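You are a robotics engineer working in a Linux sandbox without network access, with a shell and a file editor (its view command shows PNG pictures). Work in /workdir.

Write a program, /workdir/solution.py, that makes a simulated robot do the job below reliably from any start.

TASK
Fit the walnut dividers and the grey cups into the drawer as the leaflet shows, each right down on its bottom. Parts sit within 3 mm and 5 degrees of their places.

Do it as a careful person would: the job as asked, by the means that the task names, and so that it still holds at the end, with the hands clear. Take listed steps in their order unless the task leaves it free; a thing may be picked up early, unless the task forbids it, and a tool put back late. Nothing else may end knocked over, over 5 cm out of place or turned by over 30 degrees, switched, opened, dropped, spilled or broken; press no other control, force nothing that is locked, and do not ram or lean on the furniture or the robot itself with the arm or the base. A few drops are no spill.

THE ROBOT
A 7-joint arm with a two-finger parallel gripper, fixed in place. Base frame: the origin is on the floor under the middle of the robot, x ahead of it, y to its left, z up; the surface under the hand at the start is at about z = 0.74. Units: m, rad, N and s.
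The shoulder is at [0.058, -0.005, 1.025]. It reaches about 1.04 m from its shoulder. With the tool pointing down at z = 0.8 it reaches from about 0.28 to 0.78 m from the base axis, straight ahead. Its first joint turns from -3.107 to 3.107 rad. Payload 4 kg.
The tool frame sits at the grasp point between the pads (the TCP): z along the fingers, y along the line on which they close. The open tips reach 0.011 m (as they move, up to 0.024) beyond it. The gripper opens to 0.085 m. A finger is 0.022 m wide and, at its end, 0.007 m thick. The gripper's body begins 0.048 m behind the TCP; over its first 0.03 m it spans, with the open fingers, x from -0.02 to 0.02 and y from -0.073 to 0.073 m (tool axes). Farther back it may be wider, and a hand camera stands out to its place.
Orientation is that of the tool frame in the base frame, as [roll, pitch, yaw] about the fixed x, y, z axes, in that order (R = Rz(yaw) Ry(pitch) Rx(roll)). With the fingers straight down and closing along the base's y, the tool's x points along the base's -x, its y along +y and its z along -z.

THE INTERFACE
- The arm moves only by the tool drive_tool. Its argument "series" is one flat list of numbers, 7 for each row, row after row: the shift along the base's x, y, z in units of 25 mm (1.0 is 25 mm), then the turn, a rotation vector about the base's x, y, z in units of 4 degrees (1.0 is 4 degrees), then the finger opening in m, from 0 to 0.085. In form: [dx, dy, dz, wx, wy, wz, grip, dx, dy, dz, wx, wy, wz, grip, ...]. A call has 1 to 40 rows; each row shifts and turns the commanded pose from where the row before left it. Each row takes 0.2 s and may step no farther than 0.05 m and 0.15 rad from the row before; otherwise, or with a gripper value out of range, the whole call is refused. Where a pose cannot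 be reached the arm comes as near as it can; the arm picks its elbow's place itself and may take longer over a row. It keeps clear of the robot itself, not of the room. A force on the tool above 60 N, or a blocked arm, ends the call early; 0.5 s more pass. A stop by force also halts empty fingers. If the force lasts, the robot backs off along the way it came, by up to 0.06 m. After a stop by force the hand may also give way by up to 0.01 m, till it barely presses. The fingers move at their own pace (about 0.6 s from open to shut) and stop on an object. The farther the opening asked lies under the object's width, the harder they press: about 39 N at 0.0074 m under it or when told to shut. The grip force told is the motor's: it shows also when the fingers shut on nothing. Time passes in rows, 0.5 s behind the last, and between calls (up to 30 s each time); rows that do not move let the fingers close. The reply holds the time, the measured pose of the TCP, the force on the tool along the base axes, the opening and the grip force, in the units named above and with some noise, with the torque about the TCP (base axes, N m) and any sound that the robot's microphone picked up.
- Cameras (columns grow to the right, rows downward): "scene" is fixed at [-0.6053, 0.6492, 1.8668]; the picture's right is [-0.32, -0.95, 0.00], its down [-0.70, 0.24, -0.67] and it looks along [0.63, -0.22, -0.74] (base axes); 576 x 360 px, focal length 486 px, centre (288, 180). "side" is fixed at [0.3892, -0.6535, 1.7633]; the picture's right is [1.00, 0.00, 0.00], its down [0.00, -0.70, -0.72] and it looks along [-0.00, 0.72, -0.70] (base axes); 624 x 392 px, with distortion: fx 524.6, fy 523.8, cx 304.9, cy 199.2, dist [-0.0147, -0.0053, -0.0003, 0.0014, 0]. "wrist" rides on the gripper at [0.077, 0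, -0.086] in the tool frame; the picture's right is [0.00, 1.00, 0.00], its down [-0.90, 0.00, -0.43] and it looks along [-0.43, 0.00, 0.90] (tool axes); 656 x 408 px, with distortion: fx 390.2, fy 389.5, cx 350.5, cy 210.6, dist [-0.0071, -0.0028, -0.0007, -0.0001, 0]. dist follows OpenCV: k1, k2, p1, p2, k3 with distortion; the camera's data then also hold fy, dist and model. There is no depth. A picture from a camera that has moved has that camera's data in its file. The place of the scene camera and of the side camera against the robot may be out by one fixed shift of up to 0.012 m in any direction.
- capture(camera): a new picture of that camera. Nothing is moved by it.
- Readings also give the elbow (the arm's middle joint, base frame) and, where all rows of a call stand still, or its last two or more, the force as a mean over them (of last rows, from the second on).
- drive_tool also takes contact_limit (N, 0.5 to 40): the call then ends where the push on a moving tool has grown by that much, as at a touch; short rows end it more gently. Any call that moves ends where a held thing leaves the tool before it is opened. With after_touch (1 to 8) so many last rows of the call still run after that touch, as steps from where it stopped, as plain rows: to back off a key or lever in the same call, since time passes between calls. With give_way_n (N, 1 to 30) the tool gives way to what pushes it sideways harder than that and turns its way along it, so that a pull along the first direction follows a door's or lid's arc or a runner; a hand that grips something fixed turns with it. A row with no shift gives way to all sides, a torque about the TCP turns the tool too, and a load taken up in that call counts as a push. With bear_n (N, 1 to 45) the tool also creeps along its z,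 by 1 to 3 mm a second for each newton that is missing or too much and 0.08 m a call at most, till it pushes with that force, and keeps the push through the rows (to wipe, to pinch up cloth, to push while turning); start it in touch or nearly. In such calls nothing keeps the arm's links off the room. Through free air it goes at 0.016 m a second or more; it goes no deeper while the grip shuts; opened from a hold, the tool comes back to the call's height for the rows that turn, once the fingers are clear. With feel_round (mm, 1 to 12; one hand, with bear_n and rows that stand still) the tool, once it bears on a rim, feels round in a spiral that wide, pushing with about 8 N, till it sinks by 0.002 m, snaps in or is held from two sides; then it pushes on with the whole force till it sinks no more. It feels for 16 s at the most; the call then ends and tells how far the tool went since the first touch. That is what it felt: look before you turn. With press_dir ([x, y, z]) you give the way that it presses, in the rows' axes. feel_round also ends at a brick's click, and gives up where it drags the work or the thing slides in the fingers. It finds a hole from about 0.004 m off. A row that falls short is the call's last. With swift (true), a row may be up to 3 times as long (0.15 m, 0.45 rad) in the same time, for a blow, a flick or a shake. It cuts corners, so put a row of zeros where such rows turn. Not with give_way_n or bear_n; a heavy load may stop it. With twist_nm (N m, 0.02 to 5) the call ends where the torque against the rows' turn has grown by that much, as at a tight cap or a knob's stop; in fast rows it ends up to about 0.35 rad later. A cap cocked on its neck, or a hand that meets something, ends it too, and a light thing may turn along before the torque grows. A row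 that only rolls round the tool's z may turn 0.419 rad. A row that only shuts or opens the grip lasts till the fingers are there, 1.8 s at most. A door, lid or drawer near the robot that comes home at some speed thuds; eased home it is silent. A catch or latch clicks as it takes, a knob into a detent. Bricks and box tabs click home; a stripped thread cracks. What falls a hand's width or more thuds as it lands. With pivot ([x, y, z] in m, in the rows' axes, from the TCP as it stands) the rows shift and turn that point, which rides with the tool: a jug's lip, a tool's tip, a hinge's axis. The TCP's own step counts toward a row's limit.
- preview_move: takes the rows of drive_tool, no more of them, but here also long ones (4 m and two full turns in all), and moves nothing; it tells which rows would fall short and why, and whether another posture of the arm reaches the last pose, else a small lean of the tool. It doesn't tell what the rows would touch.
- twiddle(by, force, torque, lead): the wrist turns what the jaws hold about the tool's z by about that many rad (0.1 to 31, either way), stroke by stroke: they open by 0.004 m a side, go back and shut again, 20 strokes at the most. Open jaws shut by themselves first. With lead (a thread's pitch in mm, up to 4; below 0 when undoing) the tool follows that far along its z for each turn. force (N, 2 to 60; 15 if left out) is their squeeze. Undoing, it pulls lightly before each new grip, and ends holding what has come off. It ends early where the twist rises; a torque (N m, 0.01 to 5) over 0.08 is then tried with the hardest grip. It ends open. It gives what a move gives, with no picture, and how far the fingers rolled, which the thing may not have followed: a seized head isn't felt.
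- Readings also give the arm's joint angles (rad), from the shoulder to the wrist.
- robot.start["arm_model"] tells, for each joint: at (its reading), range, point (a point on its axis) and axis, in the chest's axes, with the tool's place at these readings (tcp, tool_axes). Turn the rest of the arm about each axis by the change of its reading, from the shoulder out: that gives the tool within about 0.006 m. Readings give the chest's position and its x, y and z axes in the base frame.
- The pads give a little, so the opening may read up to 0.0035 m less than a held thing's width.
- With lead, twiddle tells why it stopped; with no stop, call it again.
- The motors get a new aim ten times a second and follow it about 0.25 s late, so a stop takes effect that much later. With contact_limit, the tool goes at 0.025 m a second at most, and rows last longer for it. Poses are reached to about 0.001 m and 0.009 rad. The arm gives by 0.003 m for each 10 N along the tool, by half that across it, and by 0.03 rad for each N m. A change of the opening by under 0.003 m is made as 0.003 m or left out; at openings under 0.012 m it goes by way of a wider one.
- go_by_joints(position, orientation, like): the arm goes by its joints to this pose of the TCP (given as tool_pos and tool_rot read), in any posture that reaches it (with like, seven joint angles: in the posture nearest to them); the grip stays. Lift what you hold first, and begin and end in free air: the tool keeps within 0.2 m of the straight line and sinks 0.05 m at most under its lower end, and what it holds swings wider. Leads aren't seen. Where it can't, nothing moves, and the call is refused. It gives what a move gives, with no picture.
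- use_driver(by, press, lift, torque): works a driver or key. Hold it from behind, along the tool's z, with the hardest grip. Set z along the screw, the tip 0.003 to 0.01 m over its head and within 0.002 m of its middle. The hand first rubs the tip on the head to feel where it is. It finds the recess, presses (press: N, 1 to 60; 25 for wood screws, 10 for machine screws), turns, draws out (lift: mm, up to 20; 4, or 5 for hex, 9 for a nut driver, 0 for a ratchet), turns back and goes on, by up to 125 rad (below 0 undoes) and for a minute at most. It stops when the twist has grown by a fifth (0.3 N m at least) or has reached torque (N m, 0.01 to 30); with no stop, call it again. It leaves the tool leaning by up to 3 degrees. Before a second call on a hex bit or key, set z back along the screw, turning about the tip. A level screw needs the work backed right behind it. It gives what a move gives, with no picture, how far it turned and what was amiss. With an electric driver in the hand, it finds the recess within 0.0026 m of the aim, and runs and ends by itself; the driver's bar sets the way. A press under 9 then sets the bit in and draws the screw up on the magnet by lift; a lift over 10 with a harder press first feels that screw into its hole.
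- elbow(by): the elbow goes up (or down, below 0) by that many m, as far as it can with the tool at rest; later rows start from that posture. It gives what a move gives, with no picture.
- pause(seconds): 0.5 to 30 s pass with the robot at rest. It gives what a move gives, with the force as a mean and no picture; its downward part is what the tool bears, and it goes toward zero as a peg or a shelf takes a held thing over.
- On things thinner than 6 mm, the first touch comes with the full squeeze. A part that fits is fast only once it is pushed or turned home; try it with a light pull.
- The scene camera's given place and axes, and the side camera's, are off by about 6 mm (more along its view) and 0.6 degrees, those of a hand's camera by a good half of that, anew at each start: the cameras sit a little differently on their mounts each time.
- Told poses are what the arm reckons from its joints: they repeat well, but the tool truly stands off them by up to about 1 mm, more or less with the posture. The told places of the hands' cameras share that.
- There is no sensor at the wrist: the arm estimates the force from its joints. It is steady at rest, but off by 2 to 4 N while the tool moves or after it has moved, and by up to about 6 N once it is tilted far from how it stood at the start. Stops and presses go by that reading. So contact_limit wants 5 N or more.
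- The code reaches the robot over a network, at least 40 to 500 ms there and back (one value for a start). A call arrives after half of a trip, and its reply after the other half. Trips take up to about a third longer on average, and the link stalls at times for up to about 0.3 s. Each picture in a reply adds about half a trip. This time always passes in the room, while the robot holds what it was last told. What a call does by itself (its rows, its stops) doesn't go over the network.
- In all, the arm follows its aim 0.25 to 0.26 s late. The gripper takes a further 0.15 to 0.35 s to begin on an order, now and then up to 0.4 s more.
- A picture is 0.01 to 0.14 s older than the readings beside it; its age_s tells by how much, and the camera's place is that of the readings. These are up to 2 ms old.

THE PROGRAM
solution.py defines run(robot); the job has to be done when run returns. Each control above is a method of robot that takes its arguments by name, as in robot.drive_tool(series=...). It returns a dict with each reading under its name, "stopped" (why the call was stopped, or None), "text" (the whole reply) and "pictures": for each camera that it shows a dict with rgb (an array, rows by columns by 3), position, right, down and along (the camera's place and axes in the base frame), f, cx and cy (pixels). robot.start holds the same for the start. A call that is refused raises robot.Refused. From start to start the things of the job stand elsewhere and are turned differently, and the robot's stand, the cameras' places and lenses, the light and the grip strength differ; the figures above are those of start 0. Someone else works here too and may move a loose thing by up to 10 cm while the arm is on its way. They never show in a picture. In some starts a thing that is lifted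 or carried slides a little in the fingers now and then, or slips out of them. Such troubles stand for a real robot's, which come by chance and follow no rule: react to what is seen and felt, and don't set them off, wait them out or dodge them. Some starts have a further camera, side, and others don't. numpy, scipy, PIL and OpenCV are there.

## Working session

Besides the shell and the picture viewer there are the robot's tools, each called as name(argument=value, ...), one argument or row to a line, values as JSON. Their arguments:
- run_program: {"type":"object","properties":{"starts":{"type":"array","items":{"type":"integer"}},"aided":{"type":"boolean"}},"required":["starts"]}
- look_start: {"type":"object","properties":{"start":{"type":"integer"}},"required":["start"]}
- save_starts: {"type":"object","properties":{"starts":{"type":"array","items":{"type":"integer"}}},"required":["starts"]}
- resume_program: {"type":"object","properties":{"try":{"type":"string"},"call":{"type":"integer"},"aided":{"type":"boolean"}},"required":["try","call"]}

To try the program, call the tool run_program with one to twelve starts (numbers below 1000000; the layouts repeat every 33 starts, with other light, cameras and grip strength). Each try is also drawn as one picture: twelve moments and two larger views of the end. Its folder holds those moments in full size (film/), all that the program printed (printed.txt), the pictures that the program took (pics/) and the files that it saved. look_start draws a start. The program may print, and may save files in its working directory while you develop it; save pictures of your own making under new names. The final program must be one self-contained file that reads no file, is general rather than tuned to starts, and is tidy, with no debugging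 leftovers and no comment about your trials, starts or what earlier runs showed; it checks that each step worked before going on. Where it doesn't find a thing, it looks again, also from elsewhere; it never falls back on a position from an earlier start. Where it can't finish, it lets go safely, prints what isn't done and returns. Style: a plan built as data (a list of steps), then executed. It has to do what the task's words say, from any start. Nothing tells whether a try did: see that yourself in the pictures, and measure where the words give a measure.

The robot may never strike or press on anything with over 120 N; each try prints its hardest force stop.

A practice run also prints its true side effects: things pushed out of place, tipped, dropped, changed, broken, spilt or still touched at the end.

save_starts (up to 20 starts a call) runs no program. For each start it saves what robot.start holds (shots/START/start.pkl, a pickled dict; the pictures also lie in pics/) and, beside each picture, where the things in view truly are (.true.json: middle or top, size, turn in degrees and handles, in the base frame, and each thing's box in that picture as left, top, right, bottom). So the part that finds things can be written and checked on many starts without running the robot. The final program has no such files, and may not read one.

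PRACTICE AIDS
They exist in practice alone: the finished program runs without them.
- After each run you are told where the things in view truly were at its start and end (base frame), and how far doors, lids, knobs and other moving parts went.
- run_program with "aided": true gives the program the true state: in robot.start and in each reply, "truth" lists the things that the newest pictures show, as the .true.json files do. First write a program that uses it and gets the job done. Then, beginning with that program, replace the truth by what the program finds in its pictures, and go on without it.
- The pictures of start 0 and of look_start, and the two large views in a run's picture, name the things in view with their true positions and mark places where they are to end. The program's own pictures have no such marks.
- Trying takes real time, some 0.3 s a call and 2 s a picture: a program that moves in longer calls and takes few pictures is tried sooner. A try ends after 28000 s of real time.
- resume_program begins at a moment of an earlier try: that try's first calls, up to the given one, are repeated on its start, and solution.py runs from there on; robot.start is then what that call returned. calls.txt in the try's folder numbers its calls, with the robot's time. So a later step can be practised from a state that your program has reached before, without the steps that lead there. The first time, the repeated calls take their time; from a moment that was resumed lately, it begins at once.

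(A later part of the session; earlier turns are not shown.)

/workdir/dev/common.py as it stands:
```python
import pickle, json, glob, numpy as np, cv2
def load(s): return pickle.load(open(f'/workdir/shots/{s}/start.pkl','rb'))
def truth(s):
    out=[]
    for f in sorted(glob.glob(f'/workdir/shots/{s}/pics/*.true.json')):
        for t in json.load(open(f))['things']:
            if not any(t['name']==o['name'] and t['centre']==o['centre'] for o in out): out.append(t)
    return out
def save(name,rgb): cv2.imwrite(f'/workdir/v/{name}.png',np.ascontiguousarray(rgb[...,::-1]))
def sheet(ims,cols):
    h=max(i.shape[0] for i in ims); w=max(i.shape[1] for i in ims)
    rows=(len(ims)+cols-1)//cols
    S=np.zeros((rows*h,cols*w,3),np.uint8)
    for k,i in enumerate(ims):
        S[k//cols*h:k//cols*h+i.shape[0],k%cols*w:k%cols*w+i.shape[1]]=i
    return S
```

View /workdir/v/a.png

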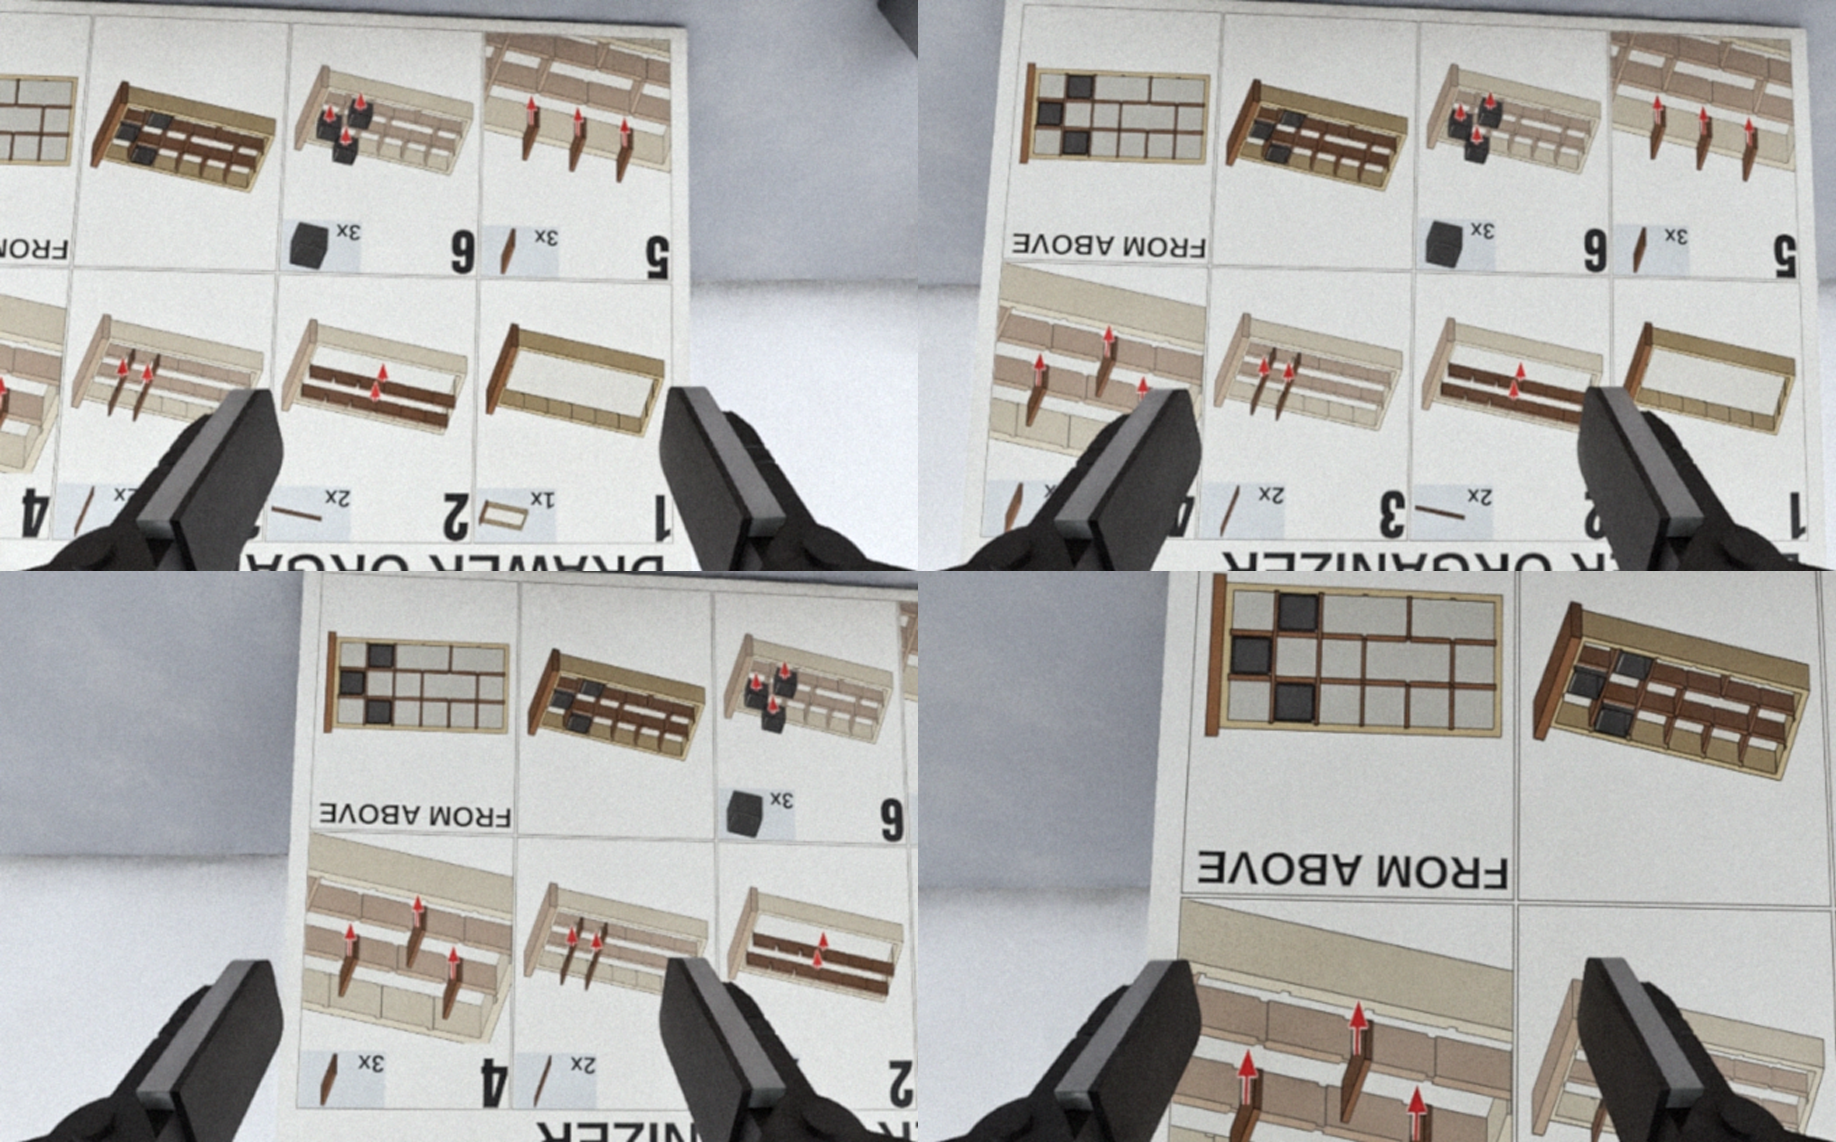

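View /workdir/v/b.png

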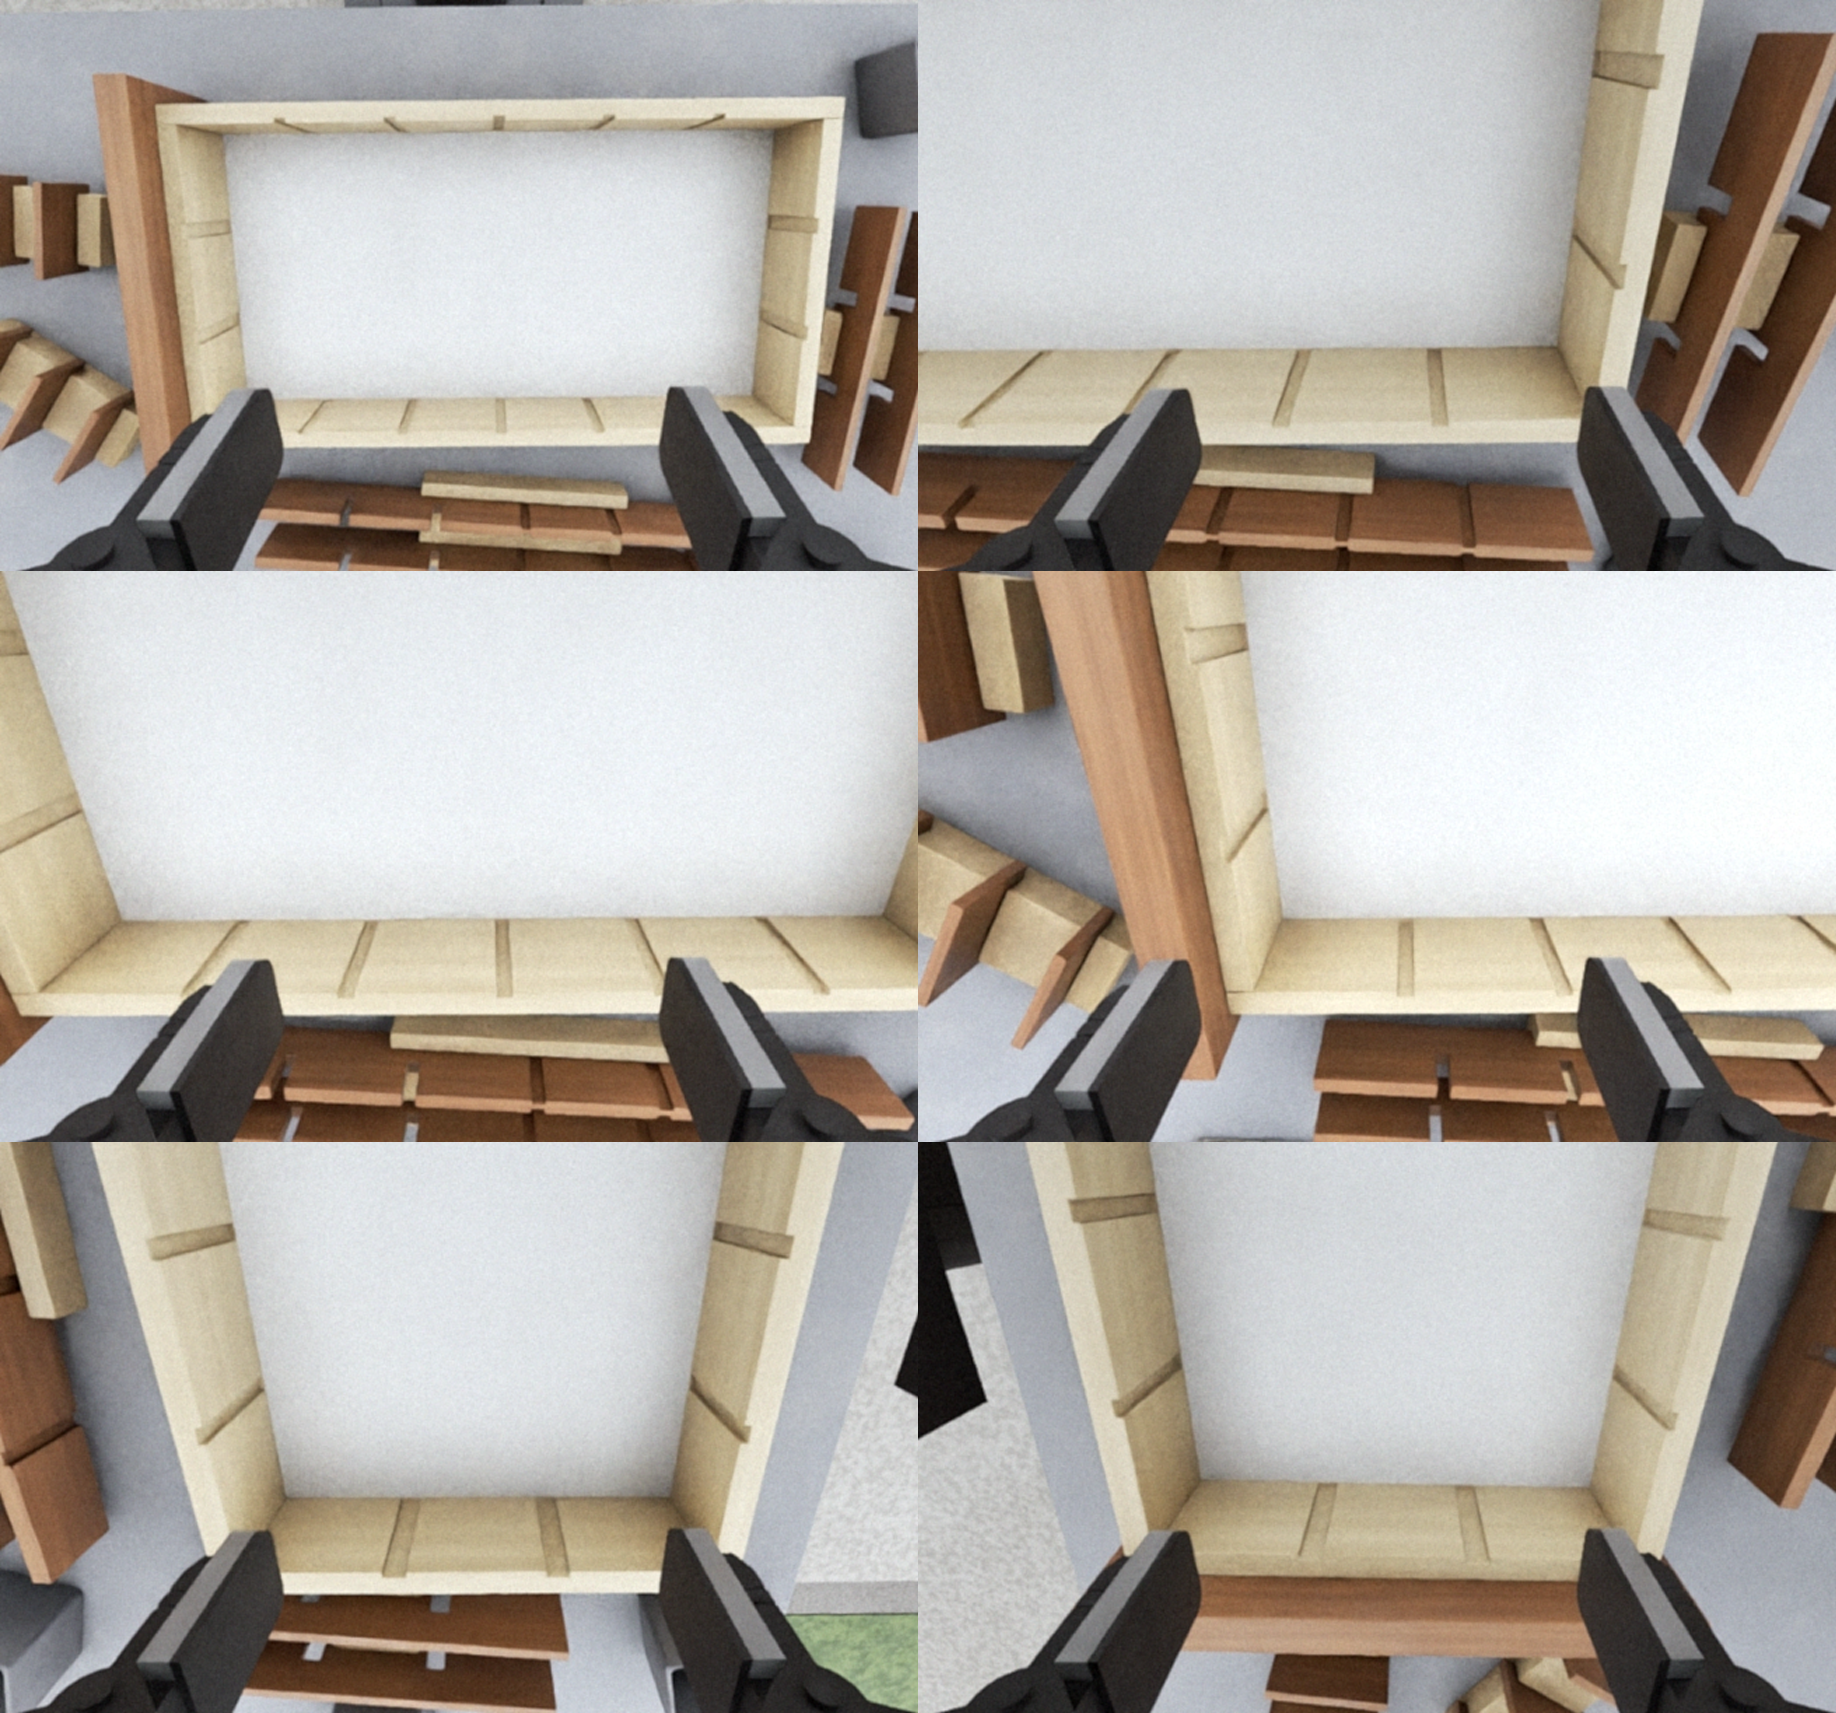

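View /workdir/v/c.png

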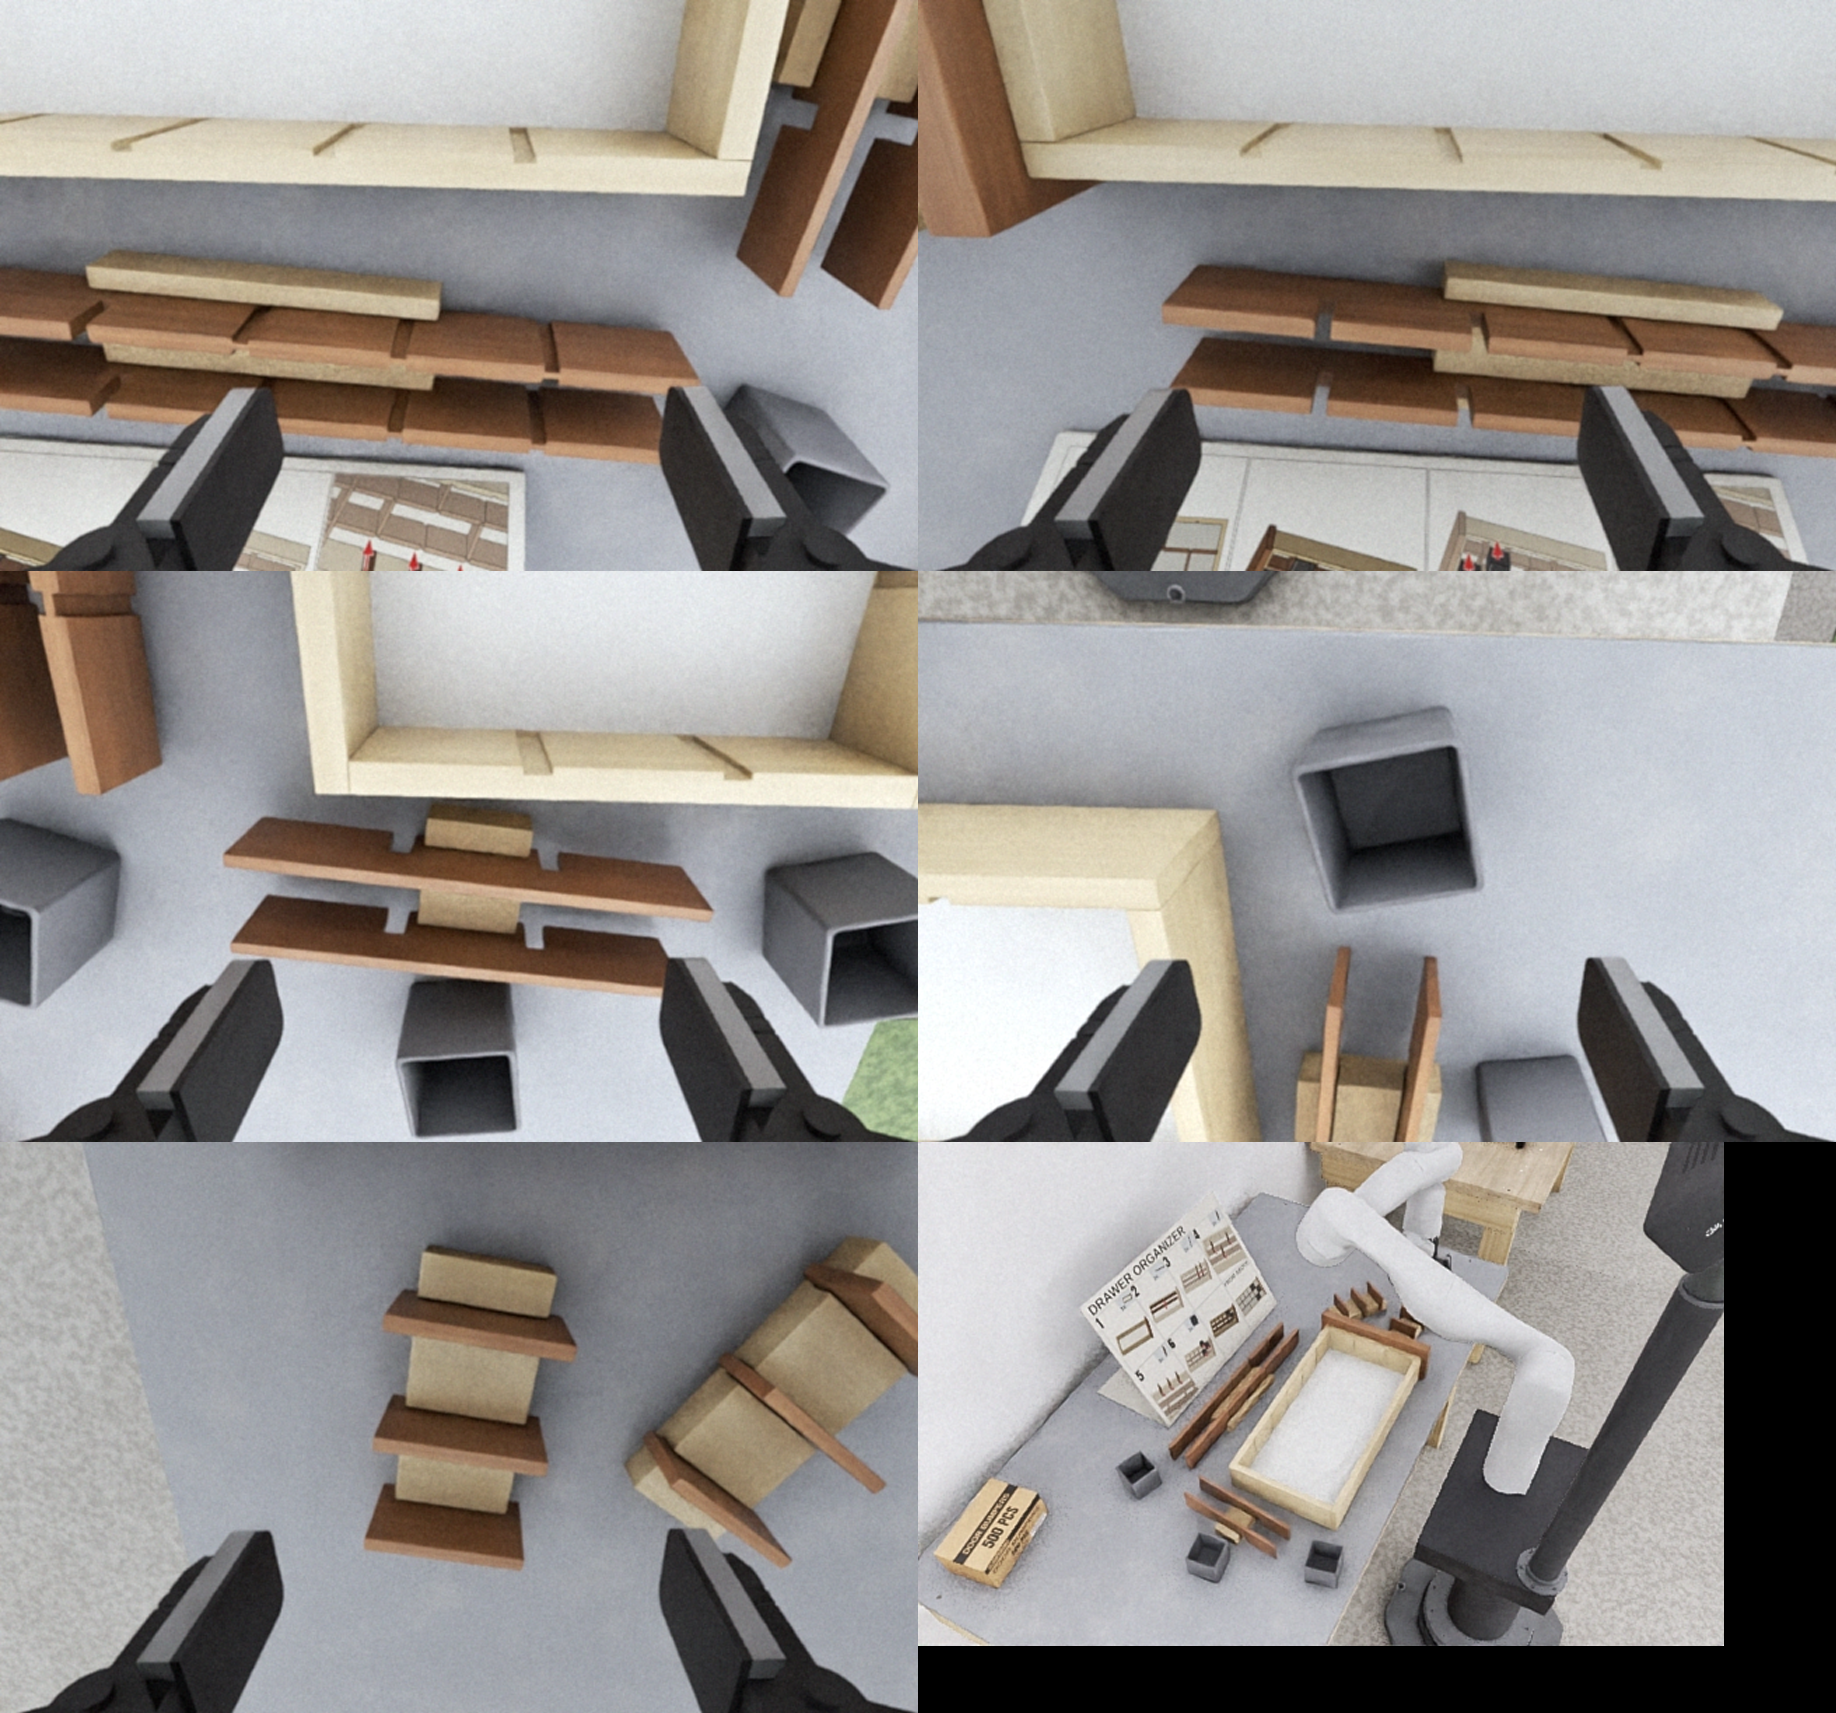

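```bash
cd /workdir/dev; cat > vis0.py <<'E'
import numpy as np, cv2
from scipy.spatial.transform import Rotation as Rot
from scipy.ndimage import map_coordinates
def pose(x,y,z,yaw):
    T=np.eye(4); T[:3,:3]=Rot.from_rotvec([0,0,yaw]).as_matrix(); T[:3,3]=x,y,z; return T
def twist(d):
    T=np.eye(4); T[:3,:3]=Rot.from_rotvec(d[3:]).as_matrix(); T[:3,3]=d[:3]; return T
def app(T,P): return P@T[:3,:3].T+T[:3,3]
inv=np.linalg.inv
class Solid:
    def __init__(s,add,cut=()):
        add=np.round(np.array(add,float).reshape(-1,3,2),7); cut=np.round(np.array(cut,float).reshape(-1,3,2),7)
        al=np.concatenate([add,cut]); g=[np.unique(al[:,k]) for k in range(3)]
        mid=[(a[1:]+a[:-1])/2 for a in g]
        def inside(b): 
            m=[(mid[k]>b[k,0])&(mid[k]<b[k,1]) for k in range(3)]
            return m[0][:,None,None]&m[1][None,:,None]&m[2][None,None,:]
        occ=np.zeros([len(m) for m in mid],bool)
        for b in add: occ|=inside(b)
        for b in cut: occ&=~inside(b)
        o=np.pad(occ,1).astype(int); E=[]
        for k in range(3):
            i,j=[a for a in range(3) if a!=k]
            t=o.transpose(i,j,k); n=t[:-1,:-1]+t[1:,:-1]+t[:-1,1:]+t[1:,1:]
            pat=(t[:-1,:-1]+2*t[1:,:-1]+4*t[:-1,1:]+8*t[1:,1:])*(n%2)
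            for a,b in zip(*np.nonzero(pat.any(2))):
                r=pat[a,b]; ch=np.nonzero(np.diff(r))[0]
                for c0,c1 in zip(ch[:-1],ch[1:]):
                    if r[c0+1]:
                        e=np.zeros((2,3)); e[:,i]=g[i][a]; e[:,j]=g[j][b]; e[:,k]=g[k][c0],g[k][c1]; E.append(e)
        s.edges=np.array(E); B=[]; left=occ.copy()
        while left.any():
            lo=np.argwhere(left)[0]; hi=lo+1
            for k in (2,1,0):
                while hi[k]<occ.shape[k]:
                    h=hi.copy(); h[k]+=1
                    if not occ[lo[0]:h[0],lo[1]:h[1],lo[2]:h[2]].all(): break
                    hi=h
            left[lo[0]:hi[0],lo[1]:hi[1],lo[2]:hi[2]]=False
            B.append([[g[k][lo[k]],g[k][hi[k]]] for k in range(3)])
        s.boxes=np.array(B)
    def hides(s,eye,P):
        d=P-eye; d=np.where(abs(d)<1e-9,1e-9,d); L=np.linalg.norm(d,axis=1); out=np.zeros(len(P),bool)
        for b in s.boxes:
            t0=(b[:,0]-eye)/d; t1=(b[:,1]-eye)/d
            a=np.minimum(t0,t1).max(1); z=np.maximum(t0,t1).min(1)
            out|=(a<z)&(z>0)&((1-a)*L>2e-4)
        return out
class View:
    def __init__(s,pic):
        s.rgb=pic['rgb']; s.img=cv2.GaussianBlur(pic['rgb'].astype(np.float32),(0,0),0.7)
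        T=np.eye(4); U,_,V=np.linalg.svd(np.array([pic['right'],pic['down'],pic['along']]).T); T[:3,:3]=U@V; T[:3,3]=pic['position']; s.told=T; s.T=T
        s.f=np.array([pic['f'],pic.get('fy',pic['f'])]); s.c=np.array([pic['cx'],pic['cy']]); s.dist=np.array(pic.get('dist',np.zeros(5)))
        s.mask=np.ones(s.rgb.shape[:2],bool)
    def pix(s,C):
        x,y=(C[:,:2]/np.maximum(C[:,2:],1e-3)).T; k1,k2,p1,p2,k3=s.dist; r=np.minimum(x*x+y*y,2); g=1+r*(k1+r*(k2+r*k3))
        return np.c_[x*g+2*p1*x*y+p2*(r+2*x*x),y*g+p1*(r+2*y*y)+2*p2*x*y]*s.f+s.c
    def proj(s,P,T=None): return s.pix(app(inv(s.T if T is None else T),P))
    def ok(s,uv,m=3):
        h,w=s.mask.shape; k=(uv[:,0]>m)&(uv[:,0]<w-1-m)&(uv[:,1]>m)&(uv[:,1]<h-1-m)
        k[k]=s.mask[uv[k,1].round().astype(int),uv[k,0].round().astype(int)]; return k
    def back(s,uv,z):
        n=cv2.undistortPoints(np.array(uv,float).reshape(-1,1,2),np.array([[s.f[0],0,s.c[0]],[0,s.f[1],s.c[1]],[0,0,1]]),s.dist)[:,0]
        d=np.c_[n,np.ones(len(n))]@s.T[:3,:3].T; return s.T[:3,3]+d*((z-s.T[2,3])/d[:,2])[:,None]
def samples(view,solid,T,others=(),gap=0.004):
    ids=[];fr=[]
    for i,e in enumerate(solid.edges):
        L=np.linalg.norm(e[1]-e[0]); n=max(1,int(L/gap)); ids+=[i]*n; fr+=list((np.arange(n)+.5)/n)
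    ids=np.array(ids); fr=np.array(fr); P=pts(solid,ids,fr); W=app(T,P); uv=view.proj(W); k=view.ok(uv)
    for so,To in [(solid,T)]+list(others):
        k[k]=~so.hides(app(inv(To),view.T[:3,3]),app(inv(To),W[k]))
    ids,fr,uv=ids[k],fr[k],uv[k]
    t=view.proj(app(T,pts(solid,ids,fr+1e-3)))-uv; t/=np.linalg.norm(t,axis=1)[:,None]
    return ids,fr,uv,np.c_[-t[:,1],t[:,0]]
def pts(solid,ids,fr): e=solid.edges[ids]; return e[:,0]+(e[:,1]-e[:,0])*fr[:,None]
def search(view,uv,n,reach,along=2):
    o=np.arange(-reach-1,reach+1.01,0.5); t=np.c_[n[:,1],-n[:,0]]; prof=0
    for a in range(-along,along+1):
        q=(uv[:,None]+o[None,:,None]*n[:,None]+a*t[:,None]).astype(np.float32)
        prof=prof+cv2.remap(view.img,q[...,0],q[...,1],cv2.INTER_CUBIC,borderMode=cv2.BORDER_REPLICATE)
    prof/=2*along+1; g=np.linalg.norm(prof[:,2:]-prof[:,:-2],axis=2); o=o[1:-1]
    pk=(g[:,1:-1]>=g[:,:-2])&(g[:,1:-1]>g[:,2:]); sc=g[:,1:-1]*pk*np.exp(-.5*(o[1:-1]/(0.7*reach))**2)
    j=sc.argmax(1)+1; i=np.arange(len(j)); a,b,c=g[i,j-1],g[i,j],g[i,j+1]
    off=o[j]+0.25*(a-c)/np.minimum(a-2*b+c,-1e-6)
    return off,b*pk[i,j-1]
def fingers(view):
    m=np.ones(view.rgb.shape[:2],np.uint8)
    cv2.fillPoly(m,[np.array([[0,408],[20,385],[80,355],[115,300],[165,270],[200,270],[210,330],[165,408]]),np.array([[656,408],[600,360],[540,295],[510,268],[468,268],[462,330],[505,408]])],0)
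    view.mask=m>0
def draw(view,items,k=2):
    im=cv2.resize(view.rgb,None,fx=k,fy=k,interpolation=cv2.INTER_CUBIC)
    for so,T in items:
        ids,fr,uv,n=samples(view,so,T,[x for x in items if x[0] is not so or x[1] is not T],gap=0.002)
        for u in uv: cv2.circle(im,tuple(np.round(((u+.5)*k-.5)*16).astype(int)),10,(0,0,255),-1,cv2.LINE_AA,4)
    return im
E
cat > geo1.py <<'E'
from common import *
from vis0 import *
from scipy.optimize import least_squares
np.set_printoptions(precision=3,suppress=True,linewidth=200)
P=pickle.load(open('/workdir/runs/005_start4/pics.pkl','rb'))
V=[View(p['pictures']['wrist']) for p in P[4:14]]
for v in V: fingers(v)
G=dict(L=390,W=198,wall=12,H=62,fl=6,px=66,py=69,gw=7,gl=10,gd=3,ft=19,fh=92,fw=248)
def drawer(g):
    g={k:v/1000 for k,v in g.items()}; L,W,w,H=g['L']/2,g['W']/2,g['wall'],g['H']
    add=[[-L-w,L+w,-W-w,W+w,0,H],[L+w,L+w+g['ft'],-g['fw']/2,g['fw']/2,0,g['fh']]]
    cut=[[-L,L,-W,W,g['fl'],1]]
    for i in range(-2,3): cut.append([i*g['px']-g['gw']/2,i*g['px']+g['gw']/2,-W-g['gd'],W+g['gd'],g['fl'],1])
    for i in (-.5,.5): cut.append([-L-g['gd'],L+g['gd'],i*g['py']-g['gl']/2,i*g['py']+g['gl']/2,g['fl'],1])
    return Solid(add,cut)
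keys=list(G)
x0=np.r_[list(G.values()),np.zeros(3),np.zeros(6),np.zeros(6*len(V))].astype(float); nk=len(keys)
import functools
@functools.lru_cache(50)
def mk(t): return drawer(dict(zip(keys,t)))
def unpack(x):
    so=mk(tuple(x[:nk])); d=x[nk:nk+3]/1000; T=pose(0.415+d[0],0.045+0.0095+d[1],0.74,-np.pi/2+d[2])
    C=twist(x[nk+3:nk+9]/1000)
    return so,T,[v.told@C@twist(x[nk+9+6*i:nk+15+6*i]/1000) for i,v in enumerate(V)]
x=x0.copy()
for reach in (12,10,8,6,4,3,2,2):
    so,T,Ts=unpack(x); M=[]
    for v,Tv in zip(V,Ts):
        v.T=Tv; ids,fr,uv,n=samples(v,so,T); off,st=search(v,uv,n,reach); k=st>4
        M.append((ids[k],fr[k],(uv+off[:,None]*n)[k],n[k]))
    def res(x):
        so,T,Ts=unpack(x); r=[((v.proj(app(T,pts(so,m[0],m[1])),Tv)-m[2])*m[3]).sum(1) for v,Tv,m in zip(V,Ts,M)]
        r=np.concatenate(r); c=reach/6
        r=np.sign(r)*c*np.sqrt(np.log1p((r/c)**2))
        return np.r_[r,x[nk+9:]*(2 if reach>5 else 1),(x[:nk]-x0[:nk])*(1 if reach>5 else .1),x[nk+3:nk+9]*.1]
    def jac(x):
        r=res(x); return np.array([(res(x+np.eye(len(x))[i]*0.02)-r)/0.02 for i in range(len(x))]).T
    r=least_squares(res,x,jac,max_nfev=6); x=r.x; print(reach,r.cost/len(r.fun),len(r.fun))
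print(dict(zip(keys,x[:nk].round(2).tolist()))); print(x[nk:nk+9]); print(x[nk+9:].reshape(-1,6))
so,T,Ts=unpack(x)
for v,Tv in zip(V,Ts): v.T=Tv
save('a',sheet([draw(V[i],[(so,T)],1.5) for i in (0,1,3,5)],2))
pickle.dump((x,keys),open('geo1.pkl','wb'))
E
time python3 geo1.py
```

```text
12 1.2401388228121204 5791
10 0.4451534846967997 5920
8 0.2412905382747364 5845
6 0.13716683504478874 5839
4 0.07998664077658306 5821
3 0.057324988586559676 5807
2 0.037469675959796354 5750
2 0.0375609800584066 5753
{'L': 391.34, 'W': 198.95, 'wall': 11.7, 'H': 66.84, 'fl': 7.11, 'px': 66.14, 'py': 69.09, 'gw': 7.19, 'gl': 10.44, 'gd': 0.17, 'ft': 18.69, 'fh': 90.94, 'fw': 246.95}
[ 0.41   0.966  1.315  5.638  0.595  0.511 -1.602 -1.66   4.628]
[[ 0.128  0.575 -0.58   0.5   -0.15   0.103]
 [ 0.315  0.282  0.042  0.092  0.427  0.295]
 [ 0.14   0.108  0.306 -0.03   0.332  0.189]
 [ 0.162  0.271  0.112  0.254 -0.222 -0.872]
 [-1.347  0.282  0.332  0.165 -0.131 -0.298]
 [ 0.708 -1.386 -0.486  0.336  0.14   0.226]
 [ 0.749 -0.026  0.264 -0.343 -0.049  0.274]
 [ 0.266  0.461 -0.178 -0.477 -0.121  0.137]
 [-1.204  0.341 -0.114 -0.283 -0.59   0.022]
 [ 0.23  -0.602  0.152 -0.08   0.334 -0.105]]
real	0m8.075s
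user	0m12.837s
sys	0m0.275s
```

View /workdir/v/a.png

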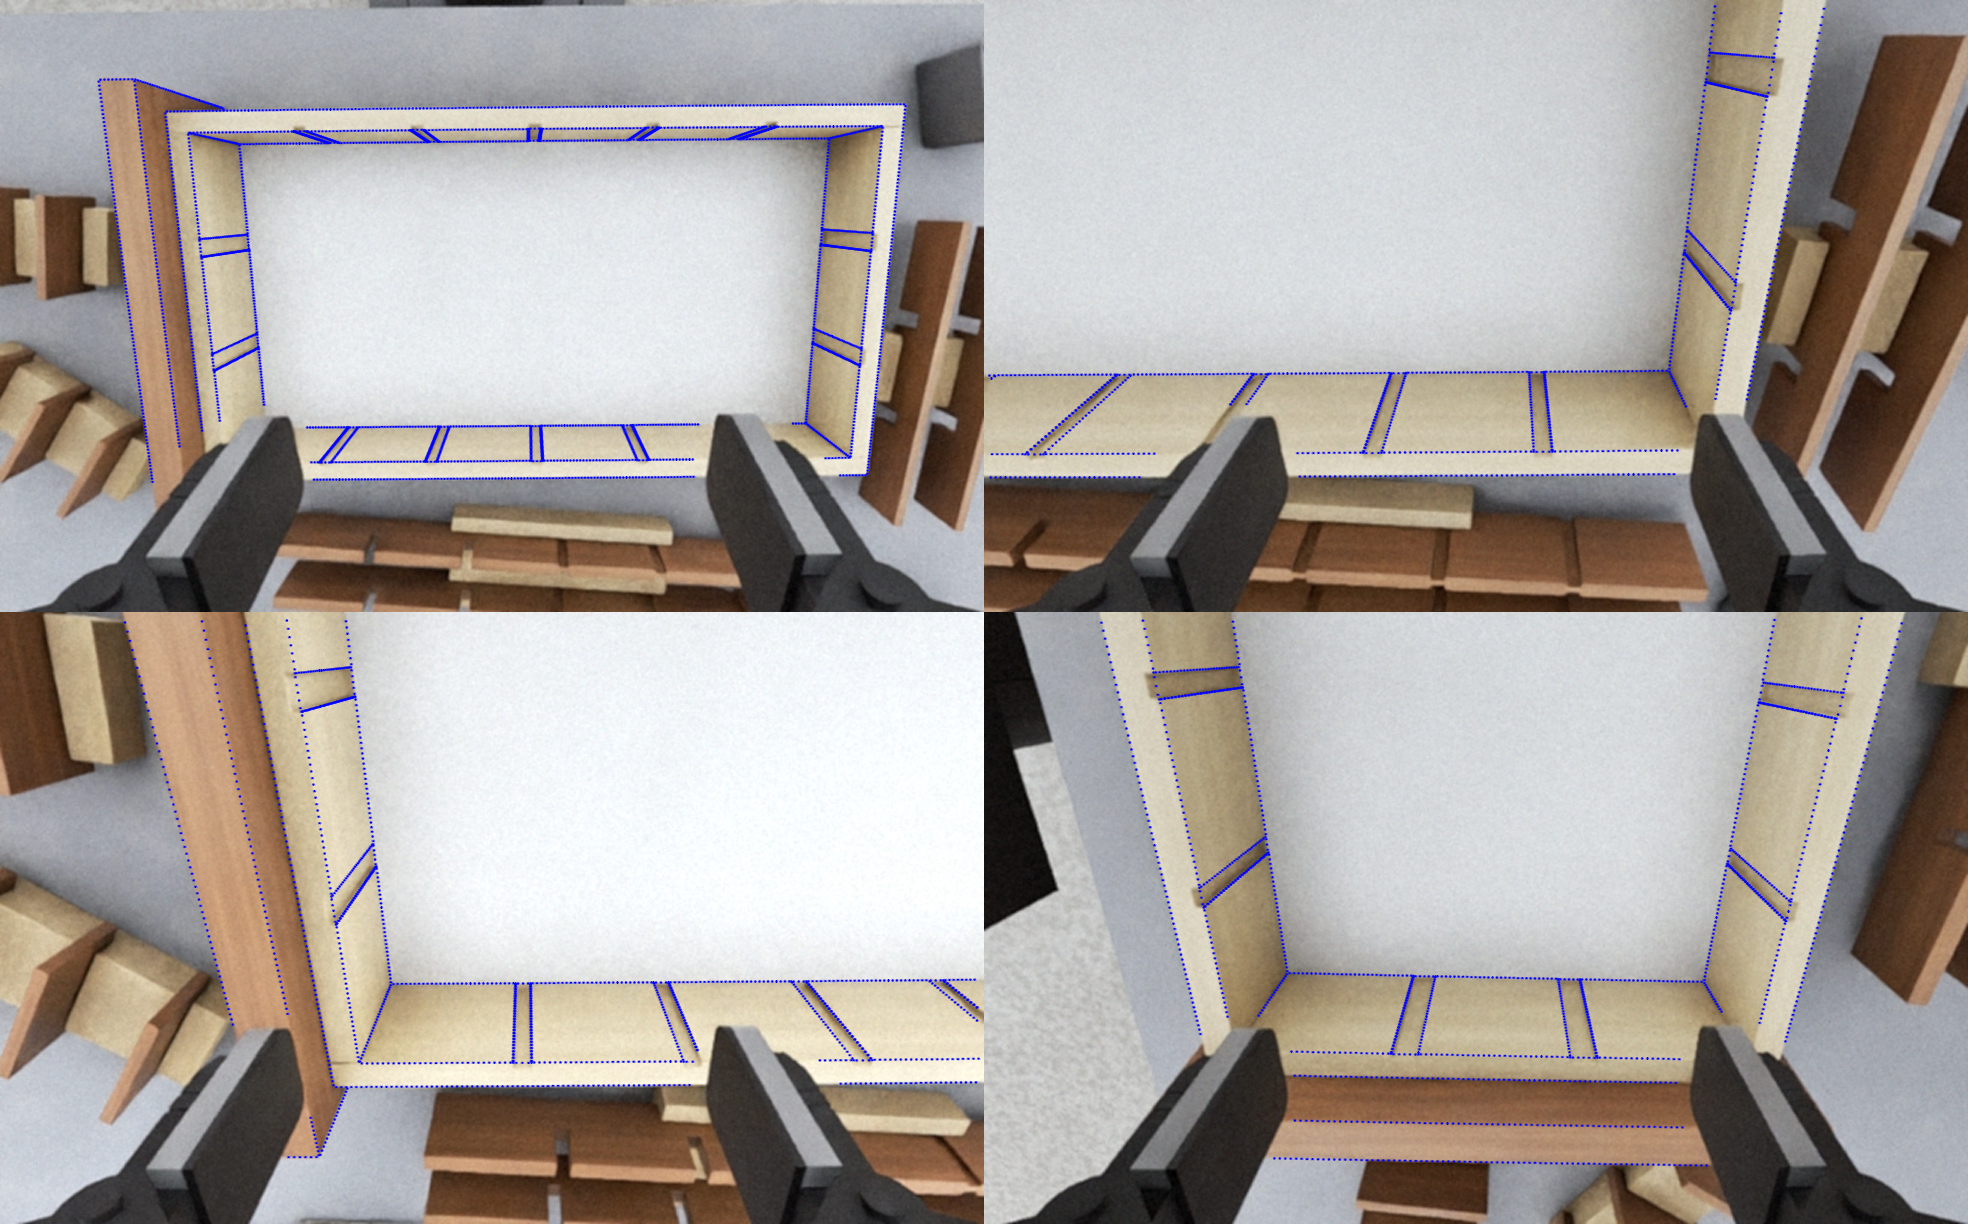

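```bash
cd /workdir; cat > dev/lib1.py <<'E'
import numpy as np, cv2, pickle, builtins
from scipy.spatial.transform import Rotation as Rot
np.set_printoptions(precision=2,suppress=True,linewidth=200)
_log=open('log.txt','w')
def print(*a): builtins.print(*a,file=_log,flush=True)
R0=np.diag([-1.,1,-1])
def Rz(a): return Rot.from_rotvec([0,0,a]).as_matrix()
def down(yaw,tilt=0): return Rz(yaw)@Rot.from_rotvec([0,-tilt,0]).as_matrix()@R0
CAM=np.array([0.077,0,-0.086])
class Arm:
    def __init__(s,robot):
        s.r=robot; s.take(robot.start); s.g=0.085; s.pics=[]
    def take(s,rep):
        s.last=rep; s.pos=np.array(rep['tool_pos']); s.rot=Rot.from_euler('xyz',rep['tool_rot']).as_matrix()
        return rep
    def rows(s,rows,**kw):
        for i in range(0,len(rows),40):
            rep=s.take(s.r.drive_tool(series=[float(x) for r in rows[i:i+40] for x in r],**kw))
        return rep
    def go(s,p,R=None,g=None,step=0.04,still=0,**kw):
        R=s.rot if R is None else R; g=s.g if g is None else g
        d=np.array(p)-s.pos; w=Rot.from_matrix(R@s.rot.T).as_rotvec()
        n=int(max(1,np.ceil(np.linalg.norm(d)/step),np.ceil(np.linalg.norm(w)/0.14)))
        rep=s.rows([list(d/n/0.025)+list(np.degrees(w)/n/4)+[g]]*n+[[0]*6+[g]]*still,**kw); s.g=g
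        print('go',np.array(p)*1000,'err',(s.pos-p)*1000,np.degrees(Rot.from_matrix(s.rot@R.T).as_rotvec()),rep['stopped'],rep['wrist_force'],rep['torque'],rep['opening'],rep['t'])
        return rep
    def snap(s,cam='wrist'):
        rep=s.r.capture(camera=cam); rep['pose']=(s.pos,s.rot); rep['last']=s.last; s.pics.append(rep); return rep['pictures'][cam]
    def camat(s,P,R): s.go(np.array(P)-R@CAM,R,still=2)
E
cat dev/lib1.py > solution.py; cat >> solution.py <<'E'
def run(robot):
    a=Arm(robot)
    a.go([0.45,0.0,0.95],down(0))
    p0,Rr=a.pos,a.rot
    def st(d,w,n=1,still=0):
        r=a.rows([list(np.array(d)/25)+list(np.array(w)/4)+[a.g]]*n+[[0]*6+[a.g]]*still)
        print('step',d,w,n,(a.pos-p0)*1000,np.degrees(Rot.from_matrix(a.rot@Rr.T).as_rotvec()),r['wrist_force'],r['torque'],r['t'])
    for i in range(4): st([0,0,0],[0,0,0])
    for i in range(5): st([.2,0,0],[0,0,0])
    for i in range(5): st([-.2,0,0],[0,0,0])
    for i in range(4): st([0,.3,0],[0,0,0])
    for i in range(4): st([0,-.3,0],[0,0,0])
    for i in range(5): st([0,0,0],[0,0,.1])
    for i in range(5): st([0,0,0],[0,0,-.1])
    for i in range(3): st([0,0,0],[0,.2,0])
    for i in range(3): st([0,0,0],[0,-.2,0])
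    for i in range(4): st([0,0,-5],[0,0,0],2)
    for i in range(4): st([0,0,5],[0,0,0],2)
    for i in range(2): st([0,0,0],[0,0,0],3)
    for g in (0.085,0.07,0.057,0.04,0.025,0.009,0.006,0.0):
        a.go([0.40,0.045,0.86],down(0),g,still=3); a.snap()
    # close views of grooves
    a.go([0.40,0.0545,0.86],down(0),0.0)
    a.camat([0.345,0.0545,0.87],down(0)); a.snap()
    a.camat([0.32,0.0545,0.87],down(0)); a.snap()
    a.camat([0.40,0.0545,0.95],down(0))
    a.camat([0.45,0.0545,0.95],down(np.pi/2));
    a.camat([0.45,-0.10,0.90],down(np.pi/2)); a.snap()
    a.camat([0.45,-0.13,0.90],down(np.pi/2)); a.snap()
    a.camat([0.45,0.0,0.95],down(np.pi/2));
    a.camat([0.60,0.02,0.92],down(np.pi/2)); a.snap()
    a.camat([0.605,0.10,0.92],down(np.pi/2)); a.snap()
    a.camat([0.595,-0.08,0.92],down(np.pi/2)); a.snap()
    a.camat([0.47,0.255,0.93],down(np.pi/2)); a.snap()
    a.camat([0.54,0.0,0.95],down(0));
    a.camat([0.52,-0.04,0.93],down(0)); a.snap()
    a.camat([0.52,0.12,0.93],down(0)); a.snap()
    a.camat([0.28,0.34,0.95],down(0.2)); 
    a.camat([0.28,0.34,0.92],down(0.2)); a.snap()
    a.camat([0.22,0.325,0.92],down(0.2)); a.snap()
    pickle.dump(a.pics,open('pics.pkl','wb'))
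E
```

```text
(no output)
```

run_program(
  starts=[4],
)

```text
start 4: the program ran to its end; ended at 112 s after 95 calls; force stops 0; side effects: none; picture: runs/006_start4/film.png
truly, at the start (base frame, m): long divider middle [0.601, 0.073, 0.77], turned -95.0 degrees; long divider middle [0.641, 0.07, 0.77], turned -95.0 degrees; notched crossbar middle [0.475, 0.348, 0.77], turned -96.0 degrees; notched crossbar middle [0.47, 0.307, 0.77], turned -96.0 degrees; short divider middle [0.381, -0.248, 0.77], turned -98.0 degrees; short divider middle [0.374, -0.293, 0.77], turned -98.0 degrees; short divider middle [0.368, -0.337, 0.77], turned -98.0 degrees; short divider middle [0.534, -0.247, 0.77], turned -125.0 degrees; short divider middle [0.508, -0.283, 0.77], turned -125.0 degrees; short divider middle [0.481, -0.32, 0.77], turned -125.0 degrees; square cup middle [0.29, 0.34, 0.769], turned 12.0 degrees; square cup middle [0.475, 0.419, 0.769], turned 97.0 degrees; square cup middle [0.683, 0.335, 0.769], turned 71.0 degrees; grooved drawer middle [0.415, 0.045, 0.786], turned -90.0 degrees; wide slotted block middle [0.508, -0.283, 0.751], turned -125.0 degrees; wide slotted block middle [0.374, -0.293, 0.751], turned -98.0 degrees
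truly, at the end (base frame, m): long divider middle [0.601, 0.073, 0.77], turned -95.0 degrees; long divider middle [0.641, 0.07, 0.77], turned -95.0 degrees; notched crossbar middle [0.475, 0.348, 0.77], turned -96.0 degrees; notched crossbar middle [0.47, 0.307, 0.77], turned -96.0 degrees; short divider middle [0.381, -0.248, 0.77], turned -98.0 degrees; short divider middle [0.374, -0.293, 0.77], turned -98.0 degrees; short divider middle [0.368, -0.337, 0.77], turned -98.0 degrees; short divider middle [0.534, -0.247, 0.77], turned -125.0 degrees; short divider middle [0.508, -0.283, 0.77], turned -125.0 degrees; short divider middle [0.481, -0.32, 0.77], turned -125.0 degrees; square cup middle [0.29, 0.34, 0.769], turned 12.0 degrees; square cup middle [0.475, 0.419, 0.769], turned 97.0 degrees; square cup middle [0.683, 0.335, 0.769], turned 71.0 degrees; narrow slotted block middle [0.473, 0.327, 0.751], turned -96.0 degrees; grooved drawer middle [0.415, 0.045, 0.786], turned -90.0 degrees; long slotted block middle [0.621, 0.071, 0.751], turned -5.0 degrees
```

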